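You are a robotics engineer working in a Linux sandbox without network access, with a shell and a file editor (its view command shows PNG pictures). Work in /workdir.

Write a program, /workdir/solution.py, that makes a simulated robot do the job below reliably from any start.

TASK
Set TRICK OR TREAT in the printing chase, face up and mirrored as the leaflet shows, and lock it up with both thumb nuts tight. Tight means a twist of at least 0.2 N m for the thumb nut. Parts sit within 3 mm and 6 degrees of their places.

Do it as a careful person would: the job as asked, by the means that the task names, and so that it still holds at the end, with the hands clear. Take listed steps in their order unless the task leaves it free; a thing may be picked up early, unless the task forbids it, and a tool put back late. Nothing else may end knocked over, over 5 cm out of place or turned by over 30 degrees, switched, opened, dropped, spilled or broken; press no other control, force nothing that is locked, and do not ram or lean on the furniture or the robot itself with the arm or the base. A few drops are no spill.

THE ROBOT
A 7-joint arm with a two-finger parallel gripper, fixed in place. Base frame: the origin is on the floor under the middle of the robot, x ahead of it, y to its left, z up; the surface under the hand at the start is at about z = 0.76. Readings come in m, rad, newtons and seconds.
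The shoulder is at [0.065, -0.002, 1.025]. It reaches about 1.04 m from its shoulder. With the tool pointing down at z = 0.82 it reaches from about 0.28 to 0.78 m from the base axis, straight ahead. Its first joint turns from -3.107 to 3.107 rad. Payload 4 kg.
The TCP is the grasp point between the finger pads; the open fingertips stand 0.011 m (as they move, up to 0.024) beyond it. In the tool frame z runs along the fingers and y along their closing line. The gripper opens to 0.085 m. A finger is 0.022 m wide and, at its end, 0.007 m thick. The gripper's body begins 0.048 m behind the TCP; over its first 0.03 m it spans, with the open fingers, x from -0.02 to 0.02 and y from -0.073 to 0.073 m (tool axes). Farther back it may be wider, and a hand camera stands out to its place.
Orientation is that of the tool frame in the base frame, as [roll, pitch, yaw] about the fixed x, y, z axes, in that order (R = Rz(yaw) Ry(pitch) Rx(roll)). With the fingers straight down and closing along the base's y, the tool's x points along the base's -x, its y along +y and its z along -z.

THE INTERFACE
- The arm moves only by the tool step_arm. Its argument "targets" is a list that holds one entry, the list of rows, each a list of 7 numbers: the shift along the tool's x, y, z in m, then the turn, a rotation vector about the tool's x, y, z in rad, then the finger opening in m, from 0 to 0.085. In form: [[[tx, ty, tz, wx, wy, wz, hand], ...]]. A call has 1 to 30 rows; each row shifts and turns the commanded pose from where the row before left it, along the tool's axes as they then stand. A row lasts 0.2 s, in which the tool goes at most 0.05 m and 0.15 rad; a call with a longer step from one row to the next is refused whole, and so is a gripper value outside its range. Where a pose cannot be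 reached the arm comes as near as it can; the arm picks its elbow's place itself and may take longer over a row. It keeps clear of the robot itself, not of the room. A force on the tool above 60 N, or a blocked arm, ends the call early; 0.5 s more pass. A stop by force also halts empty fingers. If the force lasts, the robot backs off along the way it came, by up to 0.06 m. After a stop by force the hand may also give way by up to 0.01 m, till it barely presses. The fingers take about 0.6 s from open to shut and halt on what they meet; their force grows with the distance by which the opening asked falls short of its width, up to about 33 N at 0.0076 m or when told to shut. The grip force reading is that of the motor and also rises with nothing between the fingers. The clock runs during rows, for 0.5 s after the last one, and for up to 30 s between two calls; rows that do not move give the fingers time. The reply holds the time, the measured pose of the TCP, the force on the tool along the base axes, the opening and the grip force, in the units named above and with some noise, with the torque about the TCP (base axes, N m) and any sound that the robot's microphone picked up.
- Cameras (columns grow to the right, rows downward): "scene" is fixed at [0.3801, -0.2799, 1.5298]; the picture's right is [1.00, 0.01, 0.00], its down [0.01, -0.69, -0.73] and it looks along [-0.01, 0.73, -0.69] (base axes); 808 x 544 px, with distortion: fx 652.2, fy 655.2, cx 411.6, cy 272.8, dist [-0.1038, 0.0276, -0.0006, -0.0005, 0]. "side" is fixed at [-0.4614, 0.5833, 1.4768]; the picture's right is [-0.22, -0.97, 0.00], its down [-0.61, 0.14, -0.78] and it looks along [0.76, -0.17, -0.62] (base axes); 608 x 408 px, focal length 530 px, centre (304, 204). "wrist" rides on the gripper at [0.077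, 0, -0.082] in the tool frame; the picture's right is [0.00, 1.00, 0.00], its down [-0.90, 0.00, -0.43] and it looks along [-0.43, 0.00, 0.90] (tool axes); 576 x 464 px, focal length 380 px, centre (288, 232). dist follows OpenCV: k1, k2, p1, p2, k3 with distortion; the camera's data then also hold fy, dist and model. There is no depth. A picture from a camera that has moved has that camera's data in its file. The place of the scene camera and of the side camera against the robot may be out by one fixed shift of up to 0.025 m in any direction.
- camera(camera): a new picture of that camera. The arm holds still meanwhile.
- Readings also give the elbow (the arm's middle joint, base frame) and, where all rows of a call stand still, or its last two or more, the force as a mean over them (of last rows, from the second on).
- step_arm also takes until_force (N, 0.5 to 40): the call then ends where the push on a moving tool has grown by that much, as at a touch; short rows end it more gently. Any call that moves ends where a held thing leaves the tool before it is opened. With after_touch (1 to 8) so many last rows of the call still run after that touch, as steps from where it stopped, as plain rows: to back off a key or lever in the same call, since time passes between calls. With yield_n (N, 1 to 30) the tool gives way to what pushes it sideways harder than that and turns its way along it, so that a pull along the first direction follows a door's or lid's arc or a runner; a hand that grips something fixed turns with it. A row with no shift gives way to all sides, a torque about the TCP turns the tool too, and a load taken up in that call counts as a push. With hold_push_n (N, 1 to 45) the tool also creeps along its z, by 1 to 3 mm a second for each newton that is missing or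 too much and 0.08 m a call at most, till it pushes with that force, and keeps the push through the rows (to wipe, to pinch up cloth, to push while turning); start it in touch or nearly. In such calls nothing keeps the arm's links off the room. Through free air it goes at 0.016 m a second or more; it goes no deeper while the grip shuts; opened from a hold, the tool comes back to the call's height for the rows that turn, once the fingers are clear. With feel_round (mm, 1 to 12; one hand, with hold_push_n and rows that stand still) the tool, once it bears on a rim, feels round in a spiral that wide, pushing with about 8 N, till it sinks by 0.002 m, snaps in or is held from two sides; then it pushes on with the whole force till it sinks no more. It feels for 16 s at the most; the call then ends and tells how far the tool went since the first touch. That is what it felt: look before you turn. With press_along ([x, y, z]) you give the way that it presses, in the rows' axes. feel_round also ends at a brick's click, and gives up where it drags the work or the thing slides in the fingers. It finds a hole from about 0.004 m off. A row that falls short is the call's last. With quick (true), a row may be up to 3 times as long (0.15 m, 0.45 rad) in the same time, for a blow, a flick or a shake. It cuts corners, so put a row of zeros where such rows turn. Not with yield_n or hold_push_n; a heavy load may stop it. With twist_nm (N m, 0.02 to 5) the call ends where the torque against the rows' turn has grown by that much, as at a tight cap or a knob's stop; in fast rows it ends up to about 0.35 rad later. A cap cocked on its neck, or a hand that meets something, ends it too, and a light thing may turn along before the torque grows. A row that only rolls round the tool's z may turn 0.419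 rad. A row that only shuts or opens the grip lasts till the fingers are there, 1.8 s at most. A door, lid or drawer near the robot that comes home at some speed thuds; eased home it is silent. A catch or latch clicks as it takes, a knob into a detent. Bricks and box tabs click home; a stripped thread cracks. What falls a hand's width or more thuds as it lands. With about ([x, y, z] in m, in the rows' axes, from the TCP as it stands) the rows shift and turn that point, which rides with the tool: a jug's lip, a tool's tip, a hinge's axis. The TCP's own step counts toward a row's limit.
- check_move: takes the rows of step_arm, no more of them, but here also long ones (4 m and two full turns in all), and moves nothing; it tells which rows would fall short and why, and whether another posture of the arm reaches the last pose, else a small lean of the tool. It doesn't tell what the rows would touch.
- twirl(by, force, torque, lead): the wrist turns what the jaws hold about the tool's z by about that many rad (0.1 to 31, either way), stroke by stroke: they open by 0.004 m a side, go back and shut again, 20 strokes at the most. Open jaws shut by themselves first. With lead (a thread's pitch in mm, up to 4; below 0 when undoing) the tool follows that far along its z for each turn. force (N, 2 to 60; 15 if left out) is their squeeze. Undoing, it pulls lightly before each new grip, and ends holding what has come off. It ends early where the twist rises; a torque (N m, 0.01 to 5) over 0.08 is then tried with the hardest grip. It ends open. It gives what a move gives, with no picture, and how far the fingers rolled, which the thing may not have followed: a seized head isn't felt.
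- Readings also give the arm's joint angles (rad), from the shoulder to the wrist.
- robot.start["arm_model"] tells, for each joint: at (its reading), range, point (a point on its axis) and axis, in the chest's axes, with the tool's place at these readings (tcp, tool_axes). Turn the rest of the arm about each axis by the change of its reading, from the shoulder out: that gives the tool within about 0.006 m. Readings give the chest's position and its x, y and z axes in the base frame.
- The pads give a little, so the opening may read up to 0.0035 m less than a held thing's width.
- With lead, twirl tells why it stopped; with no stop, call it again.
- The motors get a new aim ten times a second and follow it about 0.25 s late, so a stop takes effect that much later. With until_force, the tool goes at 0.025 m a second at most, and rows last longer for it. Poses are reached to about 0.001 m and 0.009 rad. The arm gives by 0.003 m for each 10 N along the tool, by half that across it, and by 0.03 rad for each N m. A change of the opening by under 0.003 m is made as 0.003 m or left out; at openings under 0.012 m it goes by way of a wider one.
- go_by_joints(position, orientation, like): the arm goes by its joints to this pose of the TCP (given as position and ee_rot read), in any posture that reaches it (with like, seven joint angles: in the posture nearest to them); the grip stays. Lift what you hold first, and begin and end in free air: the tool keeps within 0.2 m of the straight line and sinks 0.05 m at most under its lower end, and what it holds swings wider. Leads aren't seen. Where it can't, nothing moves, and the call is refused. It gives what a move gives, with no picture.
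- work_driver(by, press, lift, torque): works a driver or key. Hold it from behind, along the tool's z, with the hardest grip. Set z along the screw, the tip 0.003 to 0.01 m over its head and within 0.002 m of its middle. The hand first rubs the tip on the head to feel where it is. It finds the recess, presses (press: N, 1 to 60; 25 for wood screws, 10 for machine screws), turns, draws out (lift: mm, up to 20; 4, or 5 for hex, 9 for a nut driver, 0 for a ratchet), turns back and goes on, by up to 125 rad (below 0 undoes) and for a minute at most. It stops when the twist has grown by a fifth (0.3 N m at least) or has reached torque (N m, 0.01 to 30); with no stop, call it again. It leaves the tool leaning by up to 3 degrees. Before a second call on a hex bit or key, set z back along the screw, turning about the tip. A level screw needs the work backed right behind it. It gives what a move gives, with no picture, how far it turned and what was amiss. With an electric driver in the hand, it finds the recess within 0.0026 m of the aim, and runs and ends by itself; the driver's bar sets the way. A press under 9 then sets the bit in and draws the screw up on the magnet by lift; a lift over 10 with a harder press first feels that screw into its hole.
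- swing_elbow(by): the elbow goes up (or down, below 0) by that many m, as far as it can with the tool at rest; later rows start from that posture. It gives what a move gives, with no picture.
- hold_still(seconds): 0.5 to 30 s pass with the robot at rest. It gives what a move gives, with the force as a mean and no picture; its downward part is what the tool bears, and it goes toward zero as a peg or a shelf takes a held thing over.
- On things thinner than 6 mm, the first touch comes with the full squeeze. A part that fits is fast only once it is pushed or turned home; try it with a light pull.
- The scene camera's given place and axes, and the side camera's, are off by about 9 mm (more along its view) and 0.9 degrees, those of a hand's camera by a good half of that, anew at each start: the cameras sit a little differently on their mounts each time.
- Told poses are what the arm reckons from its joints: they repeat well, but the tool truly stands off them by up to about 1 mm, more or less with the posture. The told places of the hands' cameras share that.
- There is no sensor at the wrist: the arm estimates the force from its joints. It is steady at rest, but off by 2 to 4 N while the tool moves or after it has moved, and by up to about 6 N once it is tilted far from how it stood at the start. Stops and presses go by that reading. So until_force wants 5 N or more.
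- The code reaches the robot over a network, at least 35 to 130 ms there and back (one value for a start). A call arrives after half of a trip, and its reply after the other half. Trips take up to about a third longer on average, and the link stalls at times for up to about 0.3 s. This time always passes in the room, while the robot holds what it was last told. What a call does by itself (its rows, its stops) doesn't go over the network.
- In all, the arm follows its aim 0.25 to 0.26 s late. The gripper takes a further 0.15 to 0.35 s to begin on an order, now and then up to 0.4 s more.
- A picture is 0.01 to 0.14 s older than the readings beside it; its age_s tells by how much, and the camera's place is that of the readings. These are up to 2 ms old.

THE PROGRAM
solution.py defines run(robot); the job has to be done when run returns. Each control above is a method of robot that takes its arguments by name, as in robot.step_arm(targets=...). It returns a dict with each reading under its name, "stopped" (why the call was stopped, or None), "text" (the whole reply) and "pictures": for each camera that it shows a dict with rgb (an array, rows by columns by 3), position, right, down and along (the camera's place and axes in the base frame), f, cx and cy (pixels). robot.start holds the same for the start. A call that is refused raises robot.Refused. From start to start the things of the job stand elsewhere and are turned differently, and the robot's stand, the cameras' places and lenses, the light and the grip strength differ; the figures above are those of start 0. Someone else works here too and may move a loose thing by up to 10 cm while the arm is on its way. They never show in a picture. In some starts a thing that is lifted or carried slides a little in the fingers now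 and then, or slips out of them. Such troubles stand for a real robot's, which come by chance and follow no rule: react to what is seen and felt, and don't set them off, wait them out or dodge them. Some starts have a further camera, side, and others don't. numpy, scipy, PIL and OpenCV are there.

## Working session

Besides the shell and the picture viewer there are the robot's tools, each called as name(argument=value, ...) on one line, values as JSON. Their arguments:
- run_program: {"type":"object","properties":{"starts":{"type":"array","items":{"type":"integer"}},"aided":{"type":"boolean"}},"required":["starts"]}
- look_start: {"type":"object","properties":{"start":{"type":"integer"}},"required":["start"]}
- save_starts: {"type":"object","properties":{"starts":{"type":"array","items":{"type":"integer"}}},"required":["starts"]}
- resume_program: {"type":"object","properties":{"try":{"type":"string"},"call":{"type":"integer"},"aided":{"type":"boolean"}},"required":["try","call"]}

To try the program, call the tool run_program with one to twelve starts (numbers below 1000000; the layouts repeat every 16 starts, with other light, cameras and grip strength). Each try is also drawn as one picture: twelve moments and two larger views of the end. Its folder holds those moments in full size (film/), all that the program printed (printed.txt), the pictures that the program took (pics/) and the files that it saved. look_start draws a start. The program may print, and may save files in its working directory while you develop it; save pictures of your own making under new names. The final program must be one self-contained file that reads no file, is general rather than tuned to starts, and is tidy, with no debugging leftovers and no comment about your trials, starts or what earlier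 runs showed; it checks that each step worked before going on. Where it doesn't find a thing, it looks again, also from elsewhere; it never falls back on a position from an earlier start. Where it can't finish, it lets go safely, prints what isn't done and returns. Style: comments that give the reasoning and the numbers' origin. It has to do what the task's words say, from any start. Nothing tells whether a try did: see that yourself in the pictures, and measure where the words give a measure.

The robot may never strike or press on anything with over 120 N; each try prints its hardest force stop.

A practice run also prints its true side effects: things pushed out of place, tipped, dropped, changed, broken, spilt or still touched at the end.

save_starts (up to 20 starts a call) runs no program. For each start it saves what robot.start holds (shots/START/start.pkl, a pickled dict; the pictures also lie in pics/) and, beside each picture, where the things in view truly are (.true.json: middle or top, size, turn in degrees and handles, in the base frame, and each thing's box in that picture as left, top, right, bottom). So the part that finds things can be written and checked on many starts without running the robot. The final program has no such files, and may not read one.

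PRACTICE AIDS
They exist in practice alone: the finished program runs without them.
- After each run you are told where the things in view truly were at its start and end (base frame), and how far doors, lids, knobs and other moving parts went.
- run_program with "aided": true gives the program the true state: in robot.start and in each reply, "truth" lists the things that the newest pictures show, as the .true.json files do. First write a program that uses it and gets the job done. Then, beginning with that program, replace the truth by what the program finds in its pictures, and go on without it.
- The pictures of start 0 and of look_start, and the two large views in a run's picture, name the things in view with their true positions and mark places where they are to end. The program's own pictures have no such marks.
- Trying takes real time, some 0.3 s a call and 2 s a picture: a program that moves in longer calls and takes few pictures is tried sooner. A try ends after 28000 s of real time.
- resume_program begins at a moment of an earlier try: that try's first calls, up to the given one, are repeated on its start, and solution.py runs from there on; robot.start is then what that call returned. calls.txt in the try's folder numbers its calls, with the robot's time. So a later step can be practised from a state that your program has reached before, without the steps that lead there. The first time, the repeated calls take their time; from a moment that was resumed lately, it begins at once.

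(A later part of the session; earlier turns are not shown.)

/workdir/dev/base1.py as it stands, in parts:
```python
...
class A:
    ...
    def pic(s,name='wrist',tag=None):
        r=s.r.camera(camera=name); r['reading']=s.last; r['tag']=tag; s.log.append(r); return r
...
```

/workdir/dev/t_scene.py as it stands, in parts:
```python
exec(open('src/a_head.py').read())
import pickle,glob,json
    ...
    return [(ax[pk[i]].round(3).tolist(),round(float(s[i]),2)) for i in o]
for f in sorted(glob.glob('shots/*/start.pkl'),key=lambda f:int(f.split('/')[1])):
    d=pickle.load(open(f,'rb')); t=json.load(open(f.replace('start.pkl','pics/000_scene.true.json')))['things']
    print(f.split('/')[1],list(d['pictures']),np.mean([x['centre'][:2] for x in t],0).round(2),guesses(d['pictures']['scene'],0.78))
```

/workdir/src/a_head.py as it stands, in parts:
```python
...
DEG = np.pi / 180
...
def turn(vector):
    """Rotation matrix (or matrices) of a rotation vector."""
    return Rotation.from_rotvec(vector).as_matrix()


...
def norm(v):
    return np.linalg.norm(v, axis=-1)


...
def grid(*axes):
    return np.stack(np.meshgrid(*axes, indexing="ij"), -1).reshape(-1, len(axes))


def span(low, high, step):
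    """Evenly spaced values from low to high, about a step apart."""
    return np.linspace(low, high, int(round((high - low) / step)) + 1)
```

View /workdir/view/a.png

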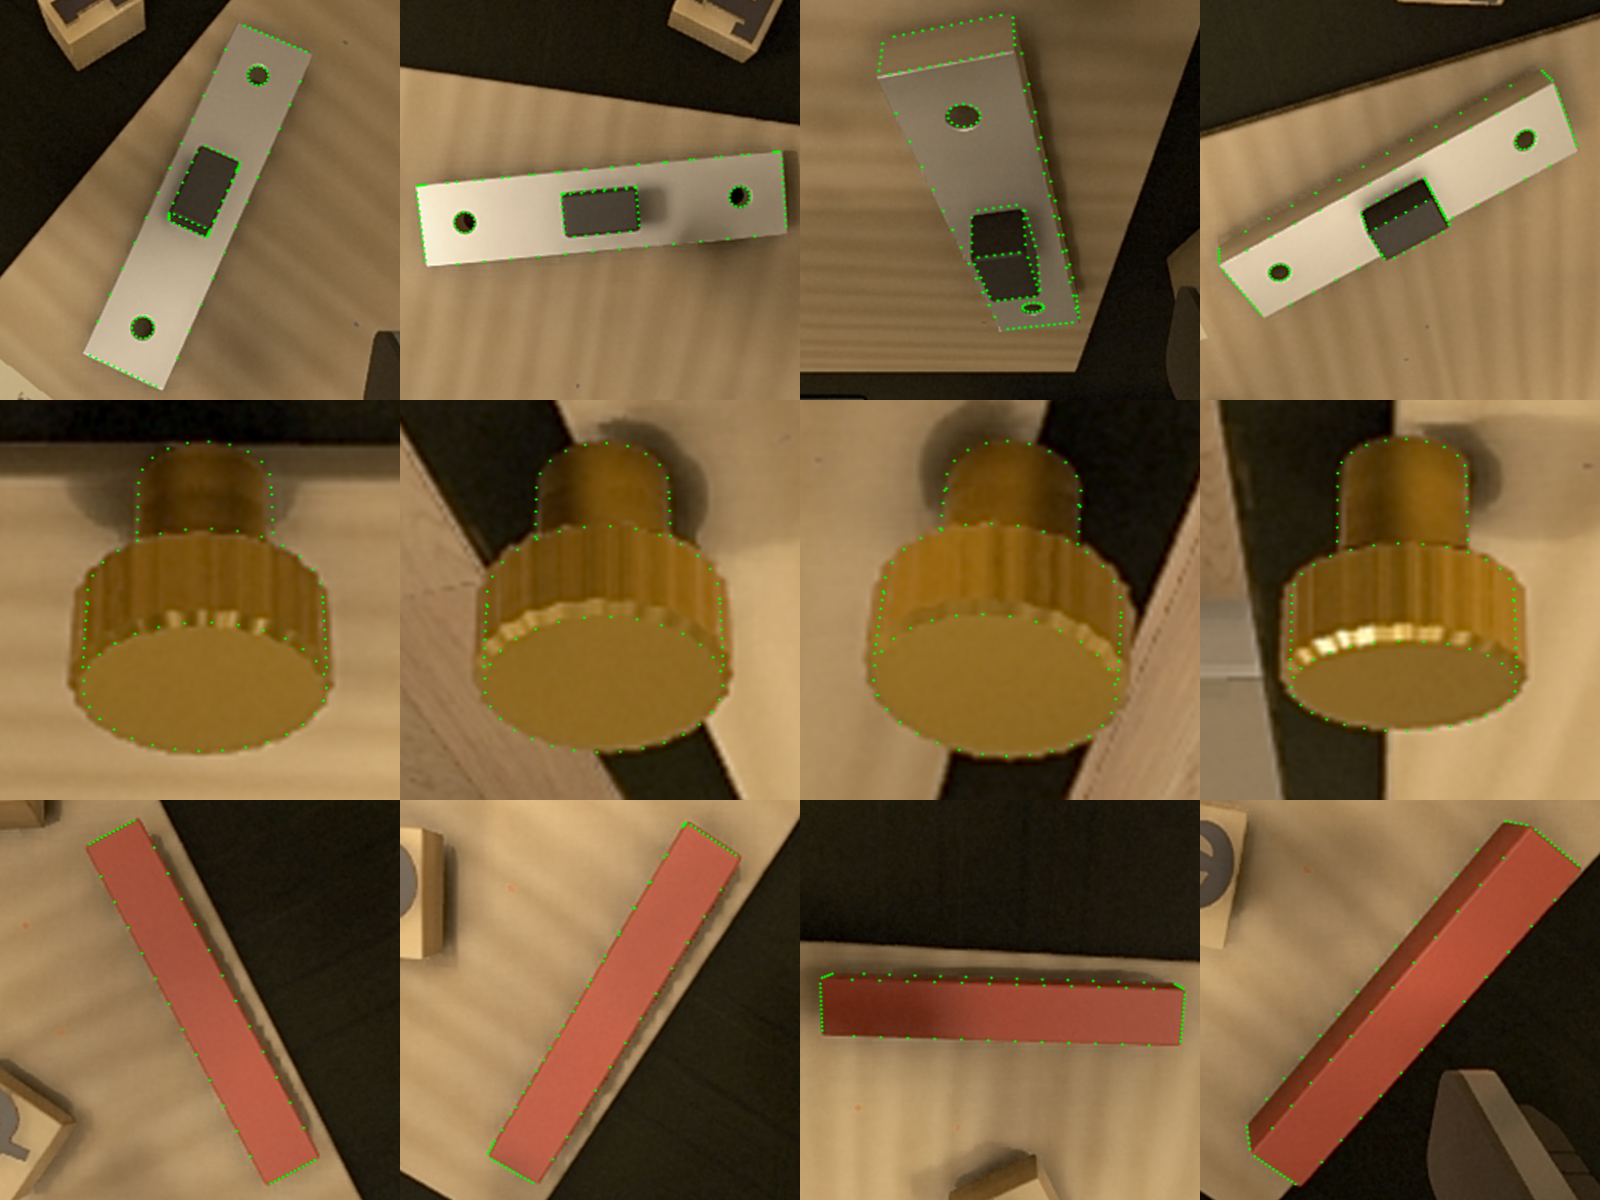

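```bash
cd /workdir && python3 -c "
import pickle,numpy as np,cv2
L,T=pickle.load(open('runs/005_start0/explore3.pkl','rb'))
ims=[L[i]['pictures']['wrist']['rgb'][:,:,::-1] for i in (1,7,12,15,30,45,55,62,66)]
cv2.imwrite('view/a.png',np.vstack([np.hstack(ims[i:i+3]) for i in (0,3,6)]))
"; cat dev/m_fing.py; cat dev/m_chase2.py; cat runs/005_start0/calls.txt | head -20
```

```text
import sys; sys.path.insert(0,'dev')
from meas import *
L=pickle.load(open('runs/004_start0/explore2.pkl','rb'))[:8]
for r in L[:8:2]:
    v=V(r['pictures']['wrist']); R=Rot.from_euler('xyz',r['reading']['ee_rot']).as_matrix()
    print(np.r_[R.T@(v.p0-r['reading']['position']),Rot.from_matrix(R.T@v.R0).as_rotvec()].round(4),v.p0,r['reading']['position'])
m=np.array([ 7.68354914e-02,0,-8.12040408e-02,-3.47565476e-01,-3.48297582e-01,1.54304056e+00])
h0=np.load('dev/chase_fitb11.npy')[:9]
def model(d,g,tip):
    x1,y0,y1,th,ln,dt,x0=d; E=[]
    for s in (1,-1):
        a,c,b=s*(g/2+y0),s*(g/2+y1),s*(g/2+th)
        E+=[seg([x1,c,tip-ln],[x1,c,tip-.005],14),seg([x1,b,tip-ln],[x1,b,tip-.005],14),seg([-x1,a,tip-ln*.55],[-x1,a,tip-.005],14),seg([-x1+.005,a,tip],[x1-.005,a,tip],8),seg([x1,c,tip-ln],[x1,b,tip-ln],5),seg([x1,c,tip-dt],[x1,b,tip-dt],4)]
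    return np.vstack([e[0] for e in E]),np.vstack([e[1] for e in E])
L=L[:7]; VS=[V(r['pictures']['wrist']) for r in L]; G=[r['reading']['grip_width'] for r in L]
for v in VS: v.p0=m[:3]; v.R0=rv(m[3:])
x0=x=np.r_[h0[:6],.011,0,.0018,.0068,.0365,.001,0,[.011,.016,.0197,.0222,.0232,.0238,.024]]
for K in (6,4,3,2,2,1.5,1.5):
    obs=[]
    for v,g,t in zip(VS,G,x[13:]):
        v.set(np.r_[x[:6],0,0,0]); obs.append(v.edges(*model(x[6:13],g,t),K))
    def res(z):
        o=[]
        for v,g,t,(q,n,ok) in zip(VS,G,z[13:],obs):
            v.set(np.r_[z[:6],0,0,0]); o.append(((v.proj(model(z[6:13],g,t)[0])-q)*n).sum(1))
        return np.r_[np.concatenate(o),(z-x0)*30,(z[:3]-x0[:3])@v.R0[2]*1e5]
    x,f=gn(res,x,K/4,len(x)+1)
print(h0[:3]*1e3,np.degrees(h0[3:6]));print(x[:3]*1e3,np.degrees(x[3:6]),(x[6:]*1e3).round(2),np.median(abs(f)))
print(G, v.p, v.R)
cv2.imwrite('view/a.png',np.vstack([draw(VS[i],model(x[6:13],G[i],x[13+i])[0],k=2,box=(0,250,576,180)) for i in (0,4)]))
import sys; sys.path.insert(0,'dev')
from meas import *
L,T=pickle.load(open('runs/005_start0/explore3.pkl','rb'))
L1=pickle.load(open('runs/003_start0/explore1.pkl','rb'))
VS=[V(r['pictures']['wrist']) for r in L[:12]+L1[11:15]+[L[i] for i in (36,38,39,40,42,43,45,47,48,50)]+[L1[19],L1[20],pickle.load(open('shots/0/start.pkl','rb'))]]
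names='W t h b xr xw g0 g1 gx0 gx1 sx sy sr sh Wb'.split()
d0=np.array([62.7,12,12,8,140,101,15.3,32.4,1,101.6,116,47,3,19,74.7])*1e-3
def model(d,eye):
    W,t,h,b,xr,xw,g0,g1,gx0,gx1,sx,sy,sr,sh,Wb=d
    E=[seg([-t,-W-t,h],[-t,W+t,h],24),seg([0,-W,h],[0,W,h],24),seg([xr,-Wb,0],[xr,Wb,0],24),seg([xr,-Wb,-b],[xr,Wb,-b],24),seg([-t,-Wb,-b],[-t,Wb,-b],24),seg([0,-W,0],[0,W,0],20)]
    for s in (1,-1):
        E+=[seg([0,s*W,h],[xw,s*W,h],20),seg([0,s*W,0],[xw,s*W,0],20),seg([-t,s*(W+t),h],[xw,s*(W+t),h],20),seg([xw,s*W,h],[xw,s*(W+t),h],4),seg([xw+.005,s*Wb,0],[xr,s*Wb,0],8),seg([-t,s*Wb,-b],[xr,s*Wb,-b],20)]
        E+=[seg([gx0,s*g,0],[gx1,s*g,0],20) for g in (g0,g1)]+[seg([gx1,s*g0,0],[gx1,s*g1,0],5)]
        E+=[circ([sx,s*sy,sh],sr*.85,10)]+cylsil([sx,s*sy],sr,0.001,sh-.001,eye,6)
    B=[([-t,-W-t,-b],[xr,W+t,0]),([-t,-W-t,-b],[0,W+t,h]),([-t,W,-b],[xw,W+t,h]),([-t,-W-t,-b],[xw,-W,h])]
    return np.vstack([e[0] for e in E]),np.vstack([e[1] for e in E]),B,np.concatenate([[i]*len(e[0]) for i,e in enumerate(E)])
R0=rv([0,0,-np.pi/4])
x=np.r_[0.004,0.004,0,0,0,-0.01,0,0,0,np.array([0.2934,0.4965,0.776])+R0@[-0.003,0.016,0],0,0,0,d0]
x=np.load('dev/chase_fit11.npy')
def unpack(x): return x[:9],x[9:12],rv(x[12:15])@R0,x[15:]
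for it,K in enumerate([3,3,3,2,2,2,2,2,2,2,1.5,1.5,2,1.5,1.5]):
    h,p,R,d=unpack(x); obs=[]
    for v in VS:
        v.set(h); eye=(v.p-p)@R; P,Tn,B,ids=model(d,eye)
        q,n,ok=v.edges(P@R.T+p,Tn@R.T,K); ok&=~hidden(P,eye,B); obs.append((q,n,ok))
    free=np.ones(len(x),bool)
    
    if it<12: free[6:9]=False
    def res(z):
        y=x.copy(); y[free]=z; h,p,R,d=unpack(y); out=[]
        for v,(q,n,ok) in zip(VS,obs):
            v.set(h); P=model(d,(v.p-p)@R)[0]; out.append(((v.proj(P@R.T+p)-q)*n).sum(1)[ok])
        return np.r_[np.concatenate(out),(d-d0)*100]
    x[free],fun=gn(res,x[free],K/4,len(d0),2)
    if it in (11,14): print(dict(zip(names,(x[15:]*1e3).round(2).tolist()))); np.save(f'dev/chase_fitb{it}.npy',x)
    print(K,np.median(np.abs(fun)).round(3),np.round(x[:3]*1e3,2),np.round(np.degrees(x[3:6]),2),x[6:9].round(2),x[9:12].round(4),np.degrees(x[12:15]).round(2))
#(names,(x[15:]*1e3).round(2).tolist())))
h,p,R,d=unpack(x); ims=[]
for v,(q,n,ok) in zip(VS,obs):
    v.set(h); eye=(v.p-p)@R; P,Tn,B,ids=model(d,eye); r=((v.proj(P@R.T+p)-q)*n).sum(1)[ok]; print(np.median(abs(r)).round(2),end=' ')
    ims.append(draw(v,(P@R.T+p)[~hidden(P,eye,B)],k=1.8,box=(60,0,450,400)))
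cv2.imwrite('view/a.png',np.vstack([np.hstack([ims[1],ims[3]]),np.hstack([ims[6],ims[10]])]))
np.save('dev/chase_fit.npy',x)
1 2.4 s step_arm
2 2.5 s camera
3 4.8 s step_arm
4 4.9 s camera
5 6.5 s step_arm
6 6.7 s camera
7 9.2 s step_arm
8 9.3 s camera
9 11.7 s step_arm
10 11.8 s camera
11 14.1 s step_arm
12 14.2 s camera
13 16.0 s step_arm
14 16.1 s camera
15 18.5 s step_arm
16 18.7 s camera
17 20.9 s step_arm
18 21.0 s camera
19 22.6 s step_arm
20 22.8 s camera
```

View /workdir/view/a.png

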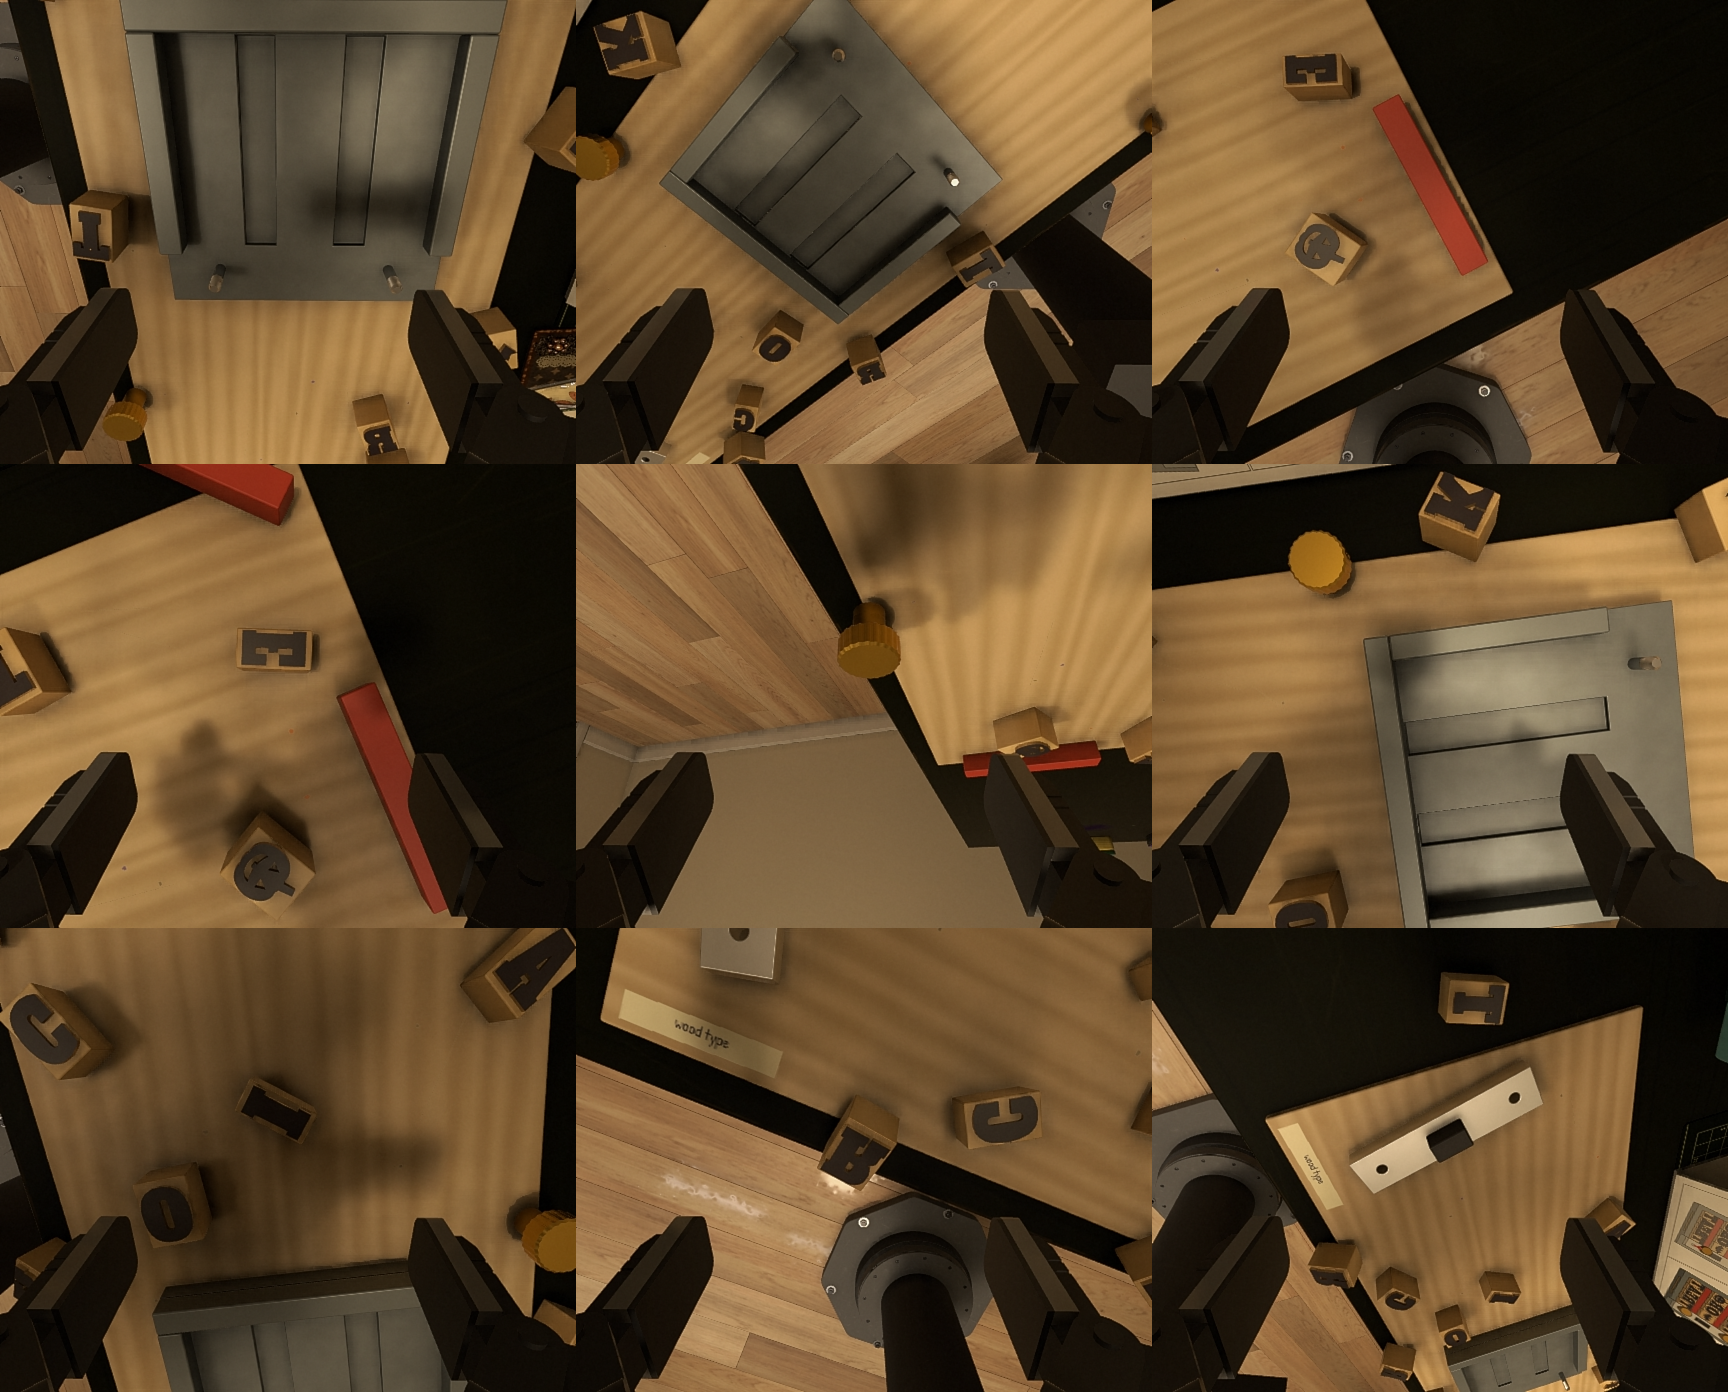

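View /workdir/view/scenes1.png

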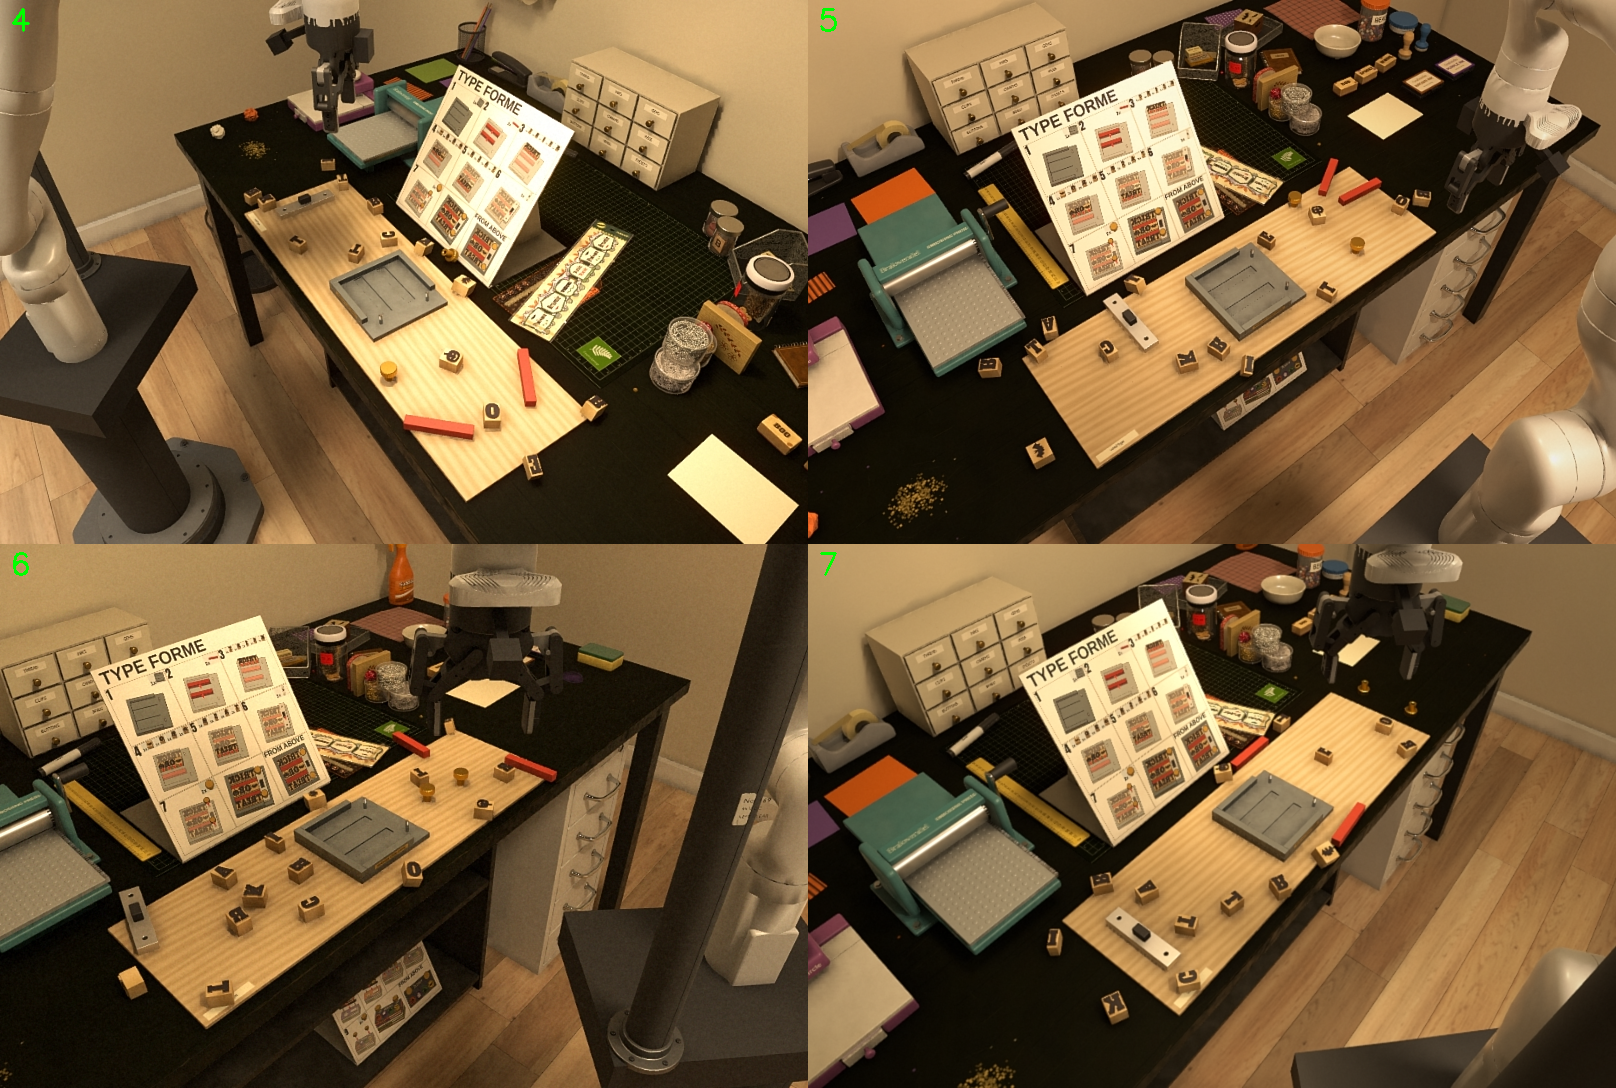

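```bash
cd /workdir && cat > dev/t_board.py <<'EOF'
exec(open('src/a_head.py').read())
import pickle,glob,json
def top_view(pic,z,ax):
    P=np.c_[grid(ax,ax),np.full(len(ax)**2,z)]
    Q=(P-pic['position'])@np.array([pic['right'],pic['down'],pic['along']]).T
    u=Q[:,:2]/np.maximum(Q[:,2:],1e-3); r2=(u**2).sum(1,keepdims=True); k=pic.get('dist',np.zeros(5))
    uv=u*(1+k[0]*r2+k[1]*r2**2)*[pic['f'],pic.get('fy',pic['f'])]+[pic['cx'],pic['cy']]
    uv[(r2[:,0]>1)]=-9
    return cv2.remap(pic['rgb'].astype(np.float32),uv.reshape(len(ax),len(ax),2).astype(np.float32),None,cv2.INTER_LINEAR,borderValue=(-1,-1,-1))
def guesses(pic):
    cell=0.005; ax=span(-1.2,1.2,cell); top=top_view(pic,0.766,ax)
    seen=top[...,0]>=0
    warm=top[...,0]-top[...,2]
    val=np.where(seen,np.clip(warm/25-1,-1,1),0).astype(np.float32)
    out=[]; k=grid(*[span(-.42,.42,cell)]*2); n=int(len(k)**.5+.5)
    R=norm(grid(ax,ax)).reshape(val.shape)
    for a in span(0,177,3)*DEG:
        u,v=np.abs(k@turn(a*Z)[:2,:2]).T
        d=np.maximum(u-.365,v-.11).reshape(n,n)
        inner=d<-.005; ring=(d>0.003)&(d<0.025)
        s=cv2.filter2D(val,-1,(inner/inner.sum()-ring/ring.sum()).astype(np.float32))
        s[R>1]=-9
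        i=np.unravel_index(s.argmax(),s.shape); out.append((s[i],ax[i[0]],ax[i[1]],a))
    out.sort(reverse=True)
    far=[o for o in out if np.hypot(o[1]-out[0][1],o[2]-out[0][2])>.15]
    return out[0],far[0][0] if far else 0,top,ax
ims=[]
for f in sorted(glob.glob('shots/*/start.pkl'),key=lambda f:int(f.split('/')[1])):
    d=pickle.load(open(f,'rb')); t=json.load(open(f.replace('start.pkl','pics/000_scene.true.json')))['things']
    g,s2,top,ax=guesses(d['pictures']['scene'])
    print(f.split('/')[1],np.round(g,2),round(float(s2),2),np.round(d['position'],2),d['joint angles'],d['chest position'][2])
    if len(ims)<16:
        uu=grid(span(.35,-.2,.0025),span(-.5,.5,.0025))[:,::-1]; a=g[3]
        if (turn(a*Z)[:2,1]@g[1:3])<0: a+=np.pi
        P=uu@turn(a*Z)[:2,:2].T+g[1:3]
        m=((P-ax[0])/0.005)[:,::-1].reshape(221,401,2).astype(np.float32)
        im=np.clip(cv2.remap(top,m,None,cv2.INTER_LINEAR),0,255).astype(np.uint8)[:,:,::-1].copy()
        cv2.rectangle(im,(200-146,140-44),(200+146,140+44),(0,255,0),1); ims.append(im)
cv2.imwrite('view/a.png',np.vstack([np.hstack(ims[i:i+4]) for i in range(0,16,4)]))
EOF
time python3 dev/t_board.py
```

```text
0 [1.04 0.34 0.45 2.36] 0.54 [0.23 0.4  1.09] [1.138, 0.291, -0.049, 1.375, 0.014, 1.475, 1.957] 1.0249Traceback (most recent call last):
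  File "/workdir/dev/t_board.py", line 33, in <module>
    uu=grid(span(.35,-.2,.0025),span(-.5,.5,.0025))[:,::-1]; a=g[3]
            ~~~~^^^^^^^^^^^^^^^
  File "<string>", line 95, in span
    raise ValueError(
        f"Number of samples, {num}, must be non-negative."
    )
ValueError: Number of samples, -219, must be non-negative.

real	0m1.029s
user	0m1.075s
sys	0m0.128s
```

View /workdir/view/a.png

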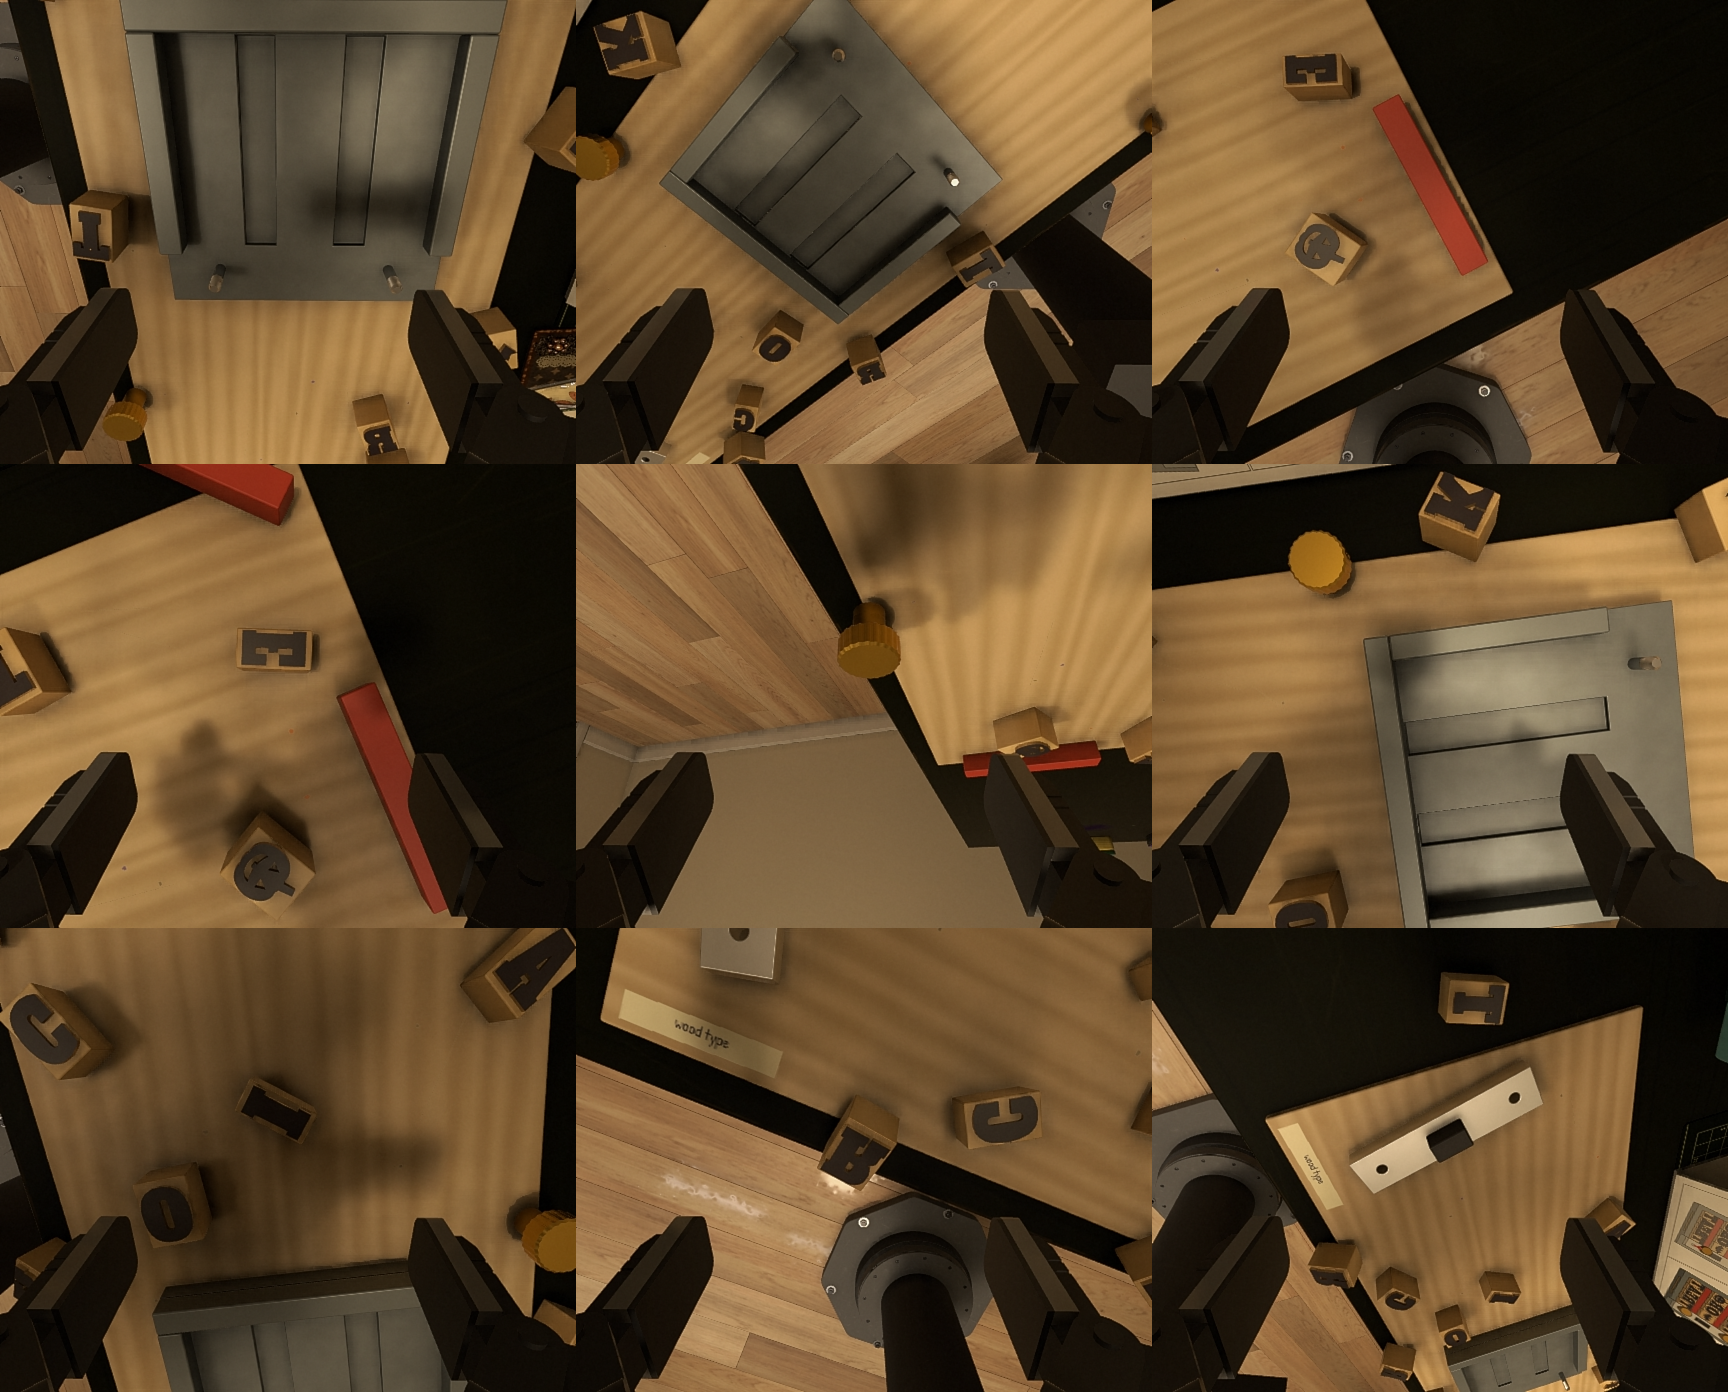

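```bash
cd /workdir && sed -i 's/span(.35,-.2,.0025)/span(.35,-.2,-.0025)/' dev/t_board.py && time python3 dev/t_board.py
```

```text
0 [1.04 0.34 0.45 2.36] 0.54 [0.23 0.4  1.09] [1.138, 0.291, -0.049, 1.375, 0.014, 1.475, 1.957] 1.0249
1 [0.7  0.39 0.51 2.36] 0.64 [-0.01  0.46  1.01] [1.669, 0.405, -0.084, 1.459, 0.035, 1.279, 1.386] 1.0249
2 [0.9  0.39 0.4  2.36] 0.66 [0.05 0.43 1.08] [1.595, 0.293, 0.007, 1.4, -0.002, 1.45, 1.553] 1.0248
3 [0.92 0.36 0.4  2.36] 0.57 [0.05 0.37 1.09] [1.566, 0.145, -0.023, 1.548, 0.002, 1.449, 1.553] 1.0248
4 [0.74 0.55 0.18 2.36] 0.6 [0.48 0.25 1.08] [0.307, 0.464, -0.393, 1.187, 0.173, 1.52, 2.471] 1.0248
5 [0.77 0.86 0.09 1.52] 0.68 [ 0.36 -0.25  1.03] [-0.503, 0.225, 0.244, 1.665, -0.051, 1.26, -2.384] 1.0249
6 [0.71 0.3  0.53 2.36] 0.69 [0.08 0.37 1.09] [1.496, 0.134, -0.003, 1.583, 0.0, 1.424, 1.642] 1.0247
7 [0.72 0.66 0.45 2.25] 0.66 [0.45 0.11 1.11] [-0.386, 0.353, -0.955, 1.36, 0.286, 1.573, 2.602] 1.0247
8 [0.71 0.56 0.19 1.57] 0.65 [0.23 0.43 1.03] [1.178, 0.389, -0.019, 1.426, 0.007, 1.326, 1.944] 1.0249
9 [0.7  0.36 0.48 2.36] 0.64 [0.42 0.18 1.07] [0.019, 0.283, -0.588, 1.511, 0.157, 1.393, 2.524] 1.0248
10 [0.84 0.32 0.52 2.36] 0.84 [-0.05  0.46  1.04] [1.642, 0.412, -0.25, 1.382, 0.099, 1.36, 1.251] 1.025
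11 [0.89 0.84 0.28 1.52] 0.62 [ 0.46 -0.03  1.06] [2.147, -0.771, 1.388, 1.576, 0.763, 1.691, 2.428] 1.0247
12 [ 0.81 -0.09 -0.46  1.73] 0.74 [0.46 0.25 1.04] [0.319, 0.428, -0.361, 1.346, 0.15, 1.395, 2.464] 1.0246
13 [0.73 0.36 0.46 2.36] 0.57 [0.18 0.33 1.1 ] [1.206, 0.091, -0.002, 1.581, 0.0, 1.47, 1.934] 1.0247
14 [0.79 0.36 0.52 2.36] 0.77 [0.18 0.33 1.09] [1.216, 0.094, -0.002, 1.607, 0.0, 1.44, 1.923] 1.0246
15 [0.77 0.42 0.41 2.36] 0.65 [0.45 0.3  1.05] [0.55, 0.459, -0.164, 1.265, 0.073, 1.421, 2.435] 1.0247
16 [0.82 0.35 0.47 2.36] 0.77 [0.19 0.43 1.07] [1.285, 0.339, 0.0, 1.372, 0.0, 1.431, 1.857] 1.0249
19 [0.83 0.49 0.64 2.3 ] 0.46 [0.3  0.35 1.08] [0.967, 0.271, -0.012, 1.443, 0.003, 1.426, 2.162] 1.0248
22 [0.72 0.31 0.49 2.36] 0.67 [0.11 0.36 1.09] [1.426, 0.122, 0.002, 1.573, 0.0, 1.449, 1.717] 1.0247
23 [0.67 0.56 0.18 2.36] 0.63 [0.1  0.36 1.08] [1.435, 0.127, -0.012, 1.597, 0.002, 1.417, 1.696] 1.0247
25 [0.77 0.47 0.75 2.3 ] 0.68 [0.53 0.14 1.09] [-0.122, 0.513, -0.738, 1.168, 0.337, 1.578, 2.595] 1.0248
36 [0.76 0.56 0.21 2.36] 0.69 [0.12 0.44 1.04] [1.424, 0.346, -0.012, 1.47, 0.005, 1.326, 1.705] 1.0247
42 [1.01 0.3  0.48 2.36] 0.73 [0.01 0.46 1.01] [1.672, 0.396, -0.012, 1.471, 0.003, 1.276, 1.457] 1.0249
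46 [0.82 0.38 0.51 2.36] 0.8 [0.52 0.14 1.08] [-0.133, 0.524, -0.775, 1.185, 0.358, 1.564, 2.569] 1.0247
1001 [0.8  0.46 0.74 2.3 ] 0.52 [0.42 0.11 1.11] [-0.396, 0.264, -0.913, 1.44, 0.208, 1.539, 2.635] 1.0248
20002 [0.79 0.36 0.43 2.36] 0.64 [0.19 0.42 1.07] [1.253, 0.307, -0.012, 1.401, 0.005, 1.433, 1.874] 1.0248
300013 [0.81 0.46 0.75 2.3 ] 0.69 [0.46 0.12 1.02] [-0.361, 0.421, -0.93, 1.607, 0.347, 1.288, 2.517] 1.0248
real	0m13.568s
user	0m16.386s
sys	0m0.120s
```

```bash
cd /workdir && python3 - <<'EOF'
import re
s=open('dev/t_board.py').read()
a=s.index('def guesses'); b=s.index('ims=[]')
s=s[:a]+'''def guesses(pic):
    cell=0.006; ax=span(-1.2,1.2,cell); top=top_view(pic,0.77,ax)
    seen=top[...,0]>=0; r,g,b=np.moveaxis(top,2,0)
    bright=np.percentile(pic['rgb'][...,0],90)
    dark=np.where(seen,r<0.2*bright,0.5).astype(np.float32)
    warm=np.where(seen,(r>0.3*bright)&(r-g>0.08*r),0.5).astype(np.float32)
    grey=np.where(seen,(r>0.15*bright)&(r-g<0.08*r),0.5).astype(np.float32)
    out=[]; k=grid(*[span(-.48,.48,cell)]*2); n=int(len(k)**.5+.5)
    R=norm(grid(ax,ax)).reshape(dark.shape)
    for a in span(0,175,5)*DEG:
        u,v=(k@turn(a*Z)[:2,:2]).T
        def share(im,cu,cv,hu,hv):
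            m=((np.abs(u-cu)<hu)&(np.abs(v-cv)<hv)).reshape(n,n); return cv2.filter2D(im,-1,(m/m.sum()).astype(np.float32))
        s=share(grey,0,0,.06,.06)**2
        for sg in (1,-1): s=s*share(warm,sg*.19,0,.1,.07)*(0.5+0.5*share(dark,sg*.43,0,.04,.07))
        s[R>1]=-9
        i=np.unravel_index(s.argmax(),s.shape); out.append((s[i],ax[i[0]],ax[i[1]],a))
    out.sort(reverse=True)
    far=[o for o in out if np.hypot(o[1]-out[0][1],o[2]-out[0][2])>.15]
    return out[0],far[0][0] if far else 0,top,ax
'''+s[b:].replace('/0.005','/0.006').replace(",np.round(d['position'],2),d['joint angles'],d['chest position'][2]","")
open('dev/t_board.py','w').write(s)
EOF
time python3 dev/t_board.py
```

```text
0 [ 0.09 -0.44  0.52  0.7 ] 0.09
1 [ 0.07  0.22 -0.1   1.22] 0.07
2 [0.83 0.4  0.43 2.27] 0.11
3 [ 0.08 -0.26  0.    0.09] 0.07
4 [0.15 0.67 0.11 2.01] 0.15
5 [ 0.08  0.05 -0.53  0.09] 0.08
6 [ 0.08 -0.23  0.26  0.35] 0.06
7 [0.34 0.61 0.79 0.79] 0.07
8 [ 0.08 -0.1   0.36  2.97] 0.07
9 [ 0.06 -0.23  0.36  0.26] 0.06
10 [ 0.08  0.26 -0.14  1.57] 0.07
11 [ 0.09  0.05 -0.79  0.17] 0.09
12 [ 0.09 -0.41  0.18  0.35] 0.08
13 [ 0.08  0.25 -0.14  1.4 ] 0.06
14 [0.11 0.79 0.62 2.01] 0.08
15 [0.35 0.44 0.42 2.27] 0.06
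16 [0.15 0.8  0.59 2.18] 0.08
19 [0.21 0.39 0.37 2.44] 0.1
22 [0.81 0.3  0.5  2.36] 0.0
23 [0.1  0.38 0.92 1.75] 0.08
25 [ 0.09  0.79 -0.61  1.31] 0.09
36 [0.16 0.5  0.86 1.05] 0.08
42 [ 0.07 -0.43 -0.1   0.7 ] 0.07
46 [0.87 0.4  0.5  2.27] 0.0
1001 [0.11 0.79 0.58 2.18] 0.08
20002 [0.09 0.49 0.83 2.27] 0.07
300013 [ 0.07 -0.24  0.    2.79] 0.06
real	0m25.540s
user	0m28.362s
sys	0m0.120s
```

```bash
cd /workdir && python3 - <<'EOF'
import re
s=open('dev/t_board.py').read()
a=s.index('def guesses'); b=s.index('ims=[]')
s=s[:a]+'''def guesses(pic):
    cell=0.008; ax=span(-1.2,1.2,cell); top=top_view(pic,0.77,ax)
    seen=(top[...,0]>=0).astype(np.float32); r,g,b=np.moveaxis(np.log(np.maximum(top,0)+10),2,0)
    ims=np.dstack([r*seen,(r-g)*seen,seen])
    out=[]; k=grid(*[span(-.48,.48,cell)]*2); n=int(len(k)**.5+.5)
    R=norm(grid(ax,ax)).reshape(r.shape)
    for a in span(0,175,5)*DEG:
        u,v=(k@turn(a*Z)[:2,:2]).T
        def mean(cu,cv,hu,hv):
            m=((np.abs(u-cu)<hu)&(np.abs(v-cv)<hv)).reshape(n,n); o=cv2.filter2D(ims,-1,(m/m.sum()).astype(np.float32))
            return np.where(o[...,2:]>0.2,o[...,:2]/np.maximum(o[...,2:],.2),np.nan)
        c=mean(0,0,.07,.07); s=1
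        for sg in (1,-1):
            fl=mean(sg*.16,0,.08,.09); end=mean(sg*.42,0,.04,.09); side=mean(0,sg*.13,.3,.012)
            d=fl-c
            s=s*np.clip(d[...,0],0,1)*np.clip(d[...,1]/0.15,0,1)*np.nan_to_num(np.clip((c-end)[...,0],0.1,1),nan=.5)*np.clip((fl-side)[...,0],0.1,1)
        s=np.nan_to_num(s); s[R>1]=0
        i=np.unravel_index(s.argmax(),s.shape); out.append((s[i],ax[i[0]],ax[i[1]],a))
    out.sort(reverse=True)
    far=[o for o in out if np.hypot(o[1]-out[0][1],o[2]-out[0][2])>.15]
    return out[0],far[0][0] if far else 0,top,ax
'''+s[b:].replace('/0.006','/0.008').replace("float(s2),2","float(s2),4").replace("np.round(g,2)","np.round(g,3)")
open('dev/t_board.py','w').write(s)
EOF
time python3 dev/t_board.py
```

```text
0 [0.297 0.344 0.456 2.356] 0.0641
1 [0.259 0.392 0.52  2.356] 0.0177
2 [0.294 0.384 0.424 2.356] 0.0393
3 [0.402 0.352 0.4   2.356] 0.0161
4 [0.007 0.44  0.848 1.134] 0.0044
5 [ 0.158  0.584 -0.04   1.658] 0.0038
6 [0.24  0.328 0.496 2.443] 0.0246
7 [0.165 0.568 0.168 2.356] 0.0218
8 [0.174 0.576 0.176 1.484] 0.0199
9 [0.189 0.376 0.488 2.356] 0.0063
10 [0.406 0.312 0.528 2.356] 0.0204
11 [0.302 0.56  0.144 1.484] 0.0367
12 [0.281 0.552 0.2   1.484] 0.0081
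13 [0.245 0.368 0.464 2.356] 0.0115
14 [0.19  0.352 0.52  2.269] 0.0012
15 [0.256 0.432 0.416 2.443] 0.0074
16 [0.277 0.352 0.48  2.356] 0.01
19 [0.269 0.376 0.36  2.356] 0.0071
22 [0.223 0.304 0.512 2.356] 0.0249
23 [0.294 0.56  0.192 2.356] 0.0039
25 [0.035 0.36  0.456 2.356] 0.0046
36 [0.242 0.568 0.2   2.356] 0.0061
42 [0.338 0.296 0.48  2.356] 0.0124
46 [0.148 0.384 0.504 2.269] 0.0173
1001 [0.049 0.352 0.456 2.356] 0.004
20002 [0.335 0.352 0.44  2.356] 0.0244
300013 [0.184 0.352 0.464 2.356] 0.01
real	1m3.818s
user	1m6.642s
sys	0m0.076s
```

View /workdir/view/a.png

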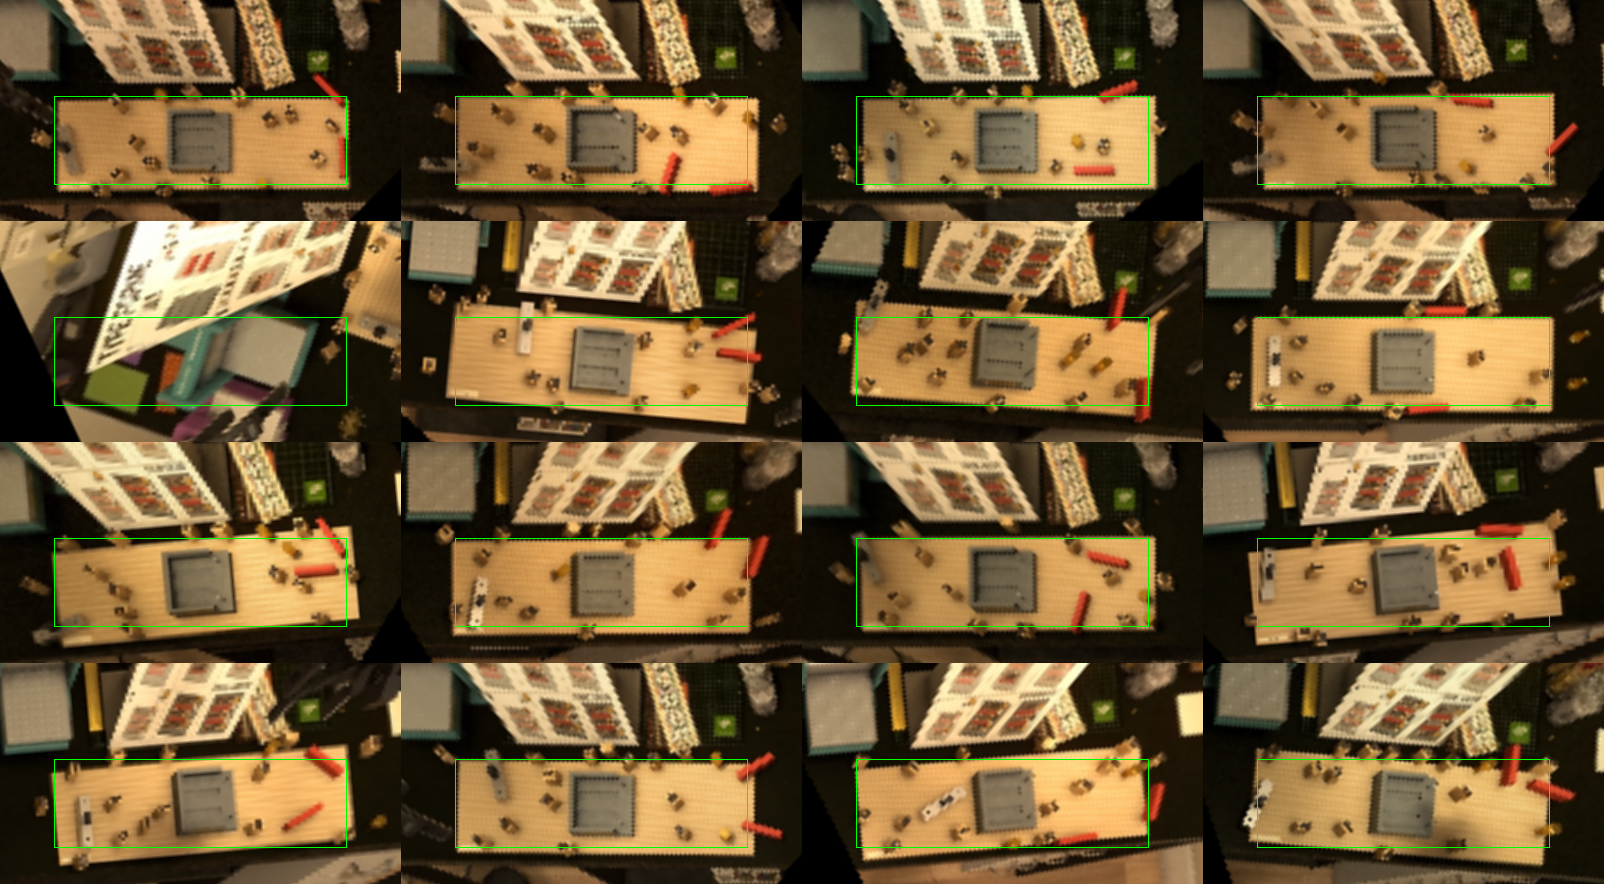

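```bash
cd /workdir && python3 -c "
import pickle,numpy as np,cv2
L=pickle.load(open('runs/004_start0/explore2.pkl','rb'))
for r in L: print(list(r['pictures']),r['tag'],r['reading']['position'],r['reading']['ee_rot'],r['reading']['grip_width'])
ims=[(255*(L[i]['pictures']['wrist']['rgb'][200:,:,::-1]/255)**.6).astype(np.uint8) for i in (0,2,4,7)]
cv2.imwrite('view/a.png',np.vstack([np.hstack(ims[i:i+2]) for i in (0,2)]))
"
```

```text
Traceback (most recent call last):
  File "<string>", line 4, in <module>
    for r in L: print(list(r['pictures']),r['tag'],r['reading']['position'],r['reading']['ee_rot'],r['reading']['grip_width'])
                                          ~^^^^^^^
KeyError: 'tag'
```

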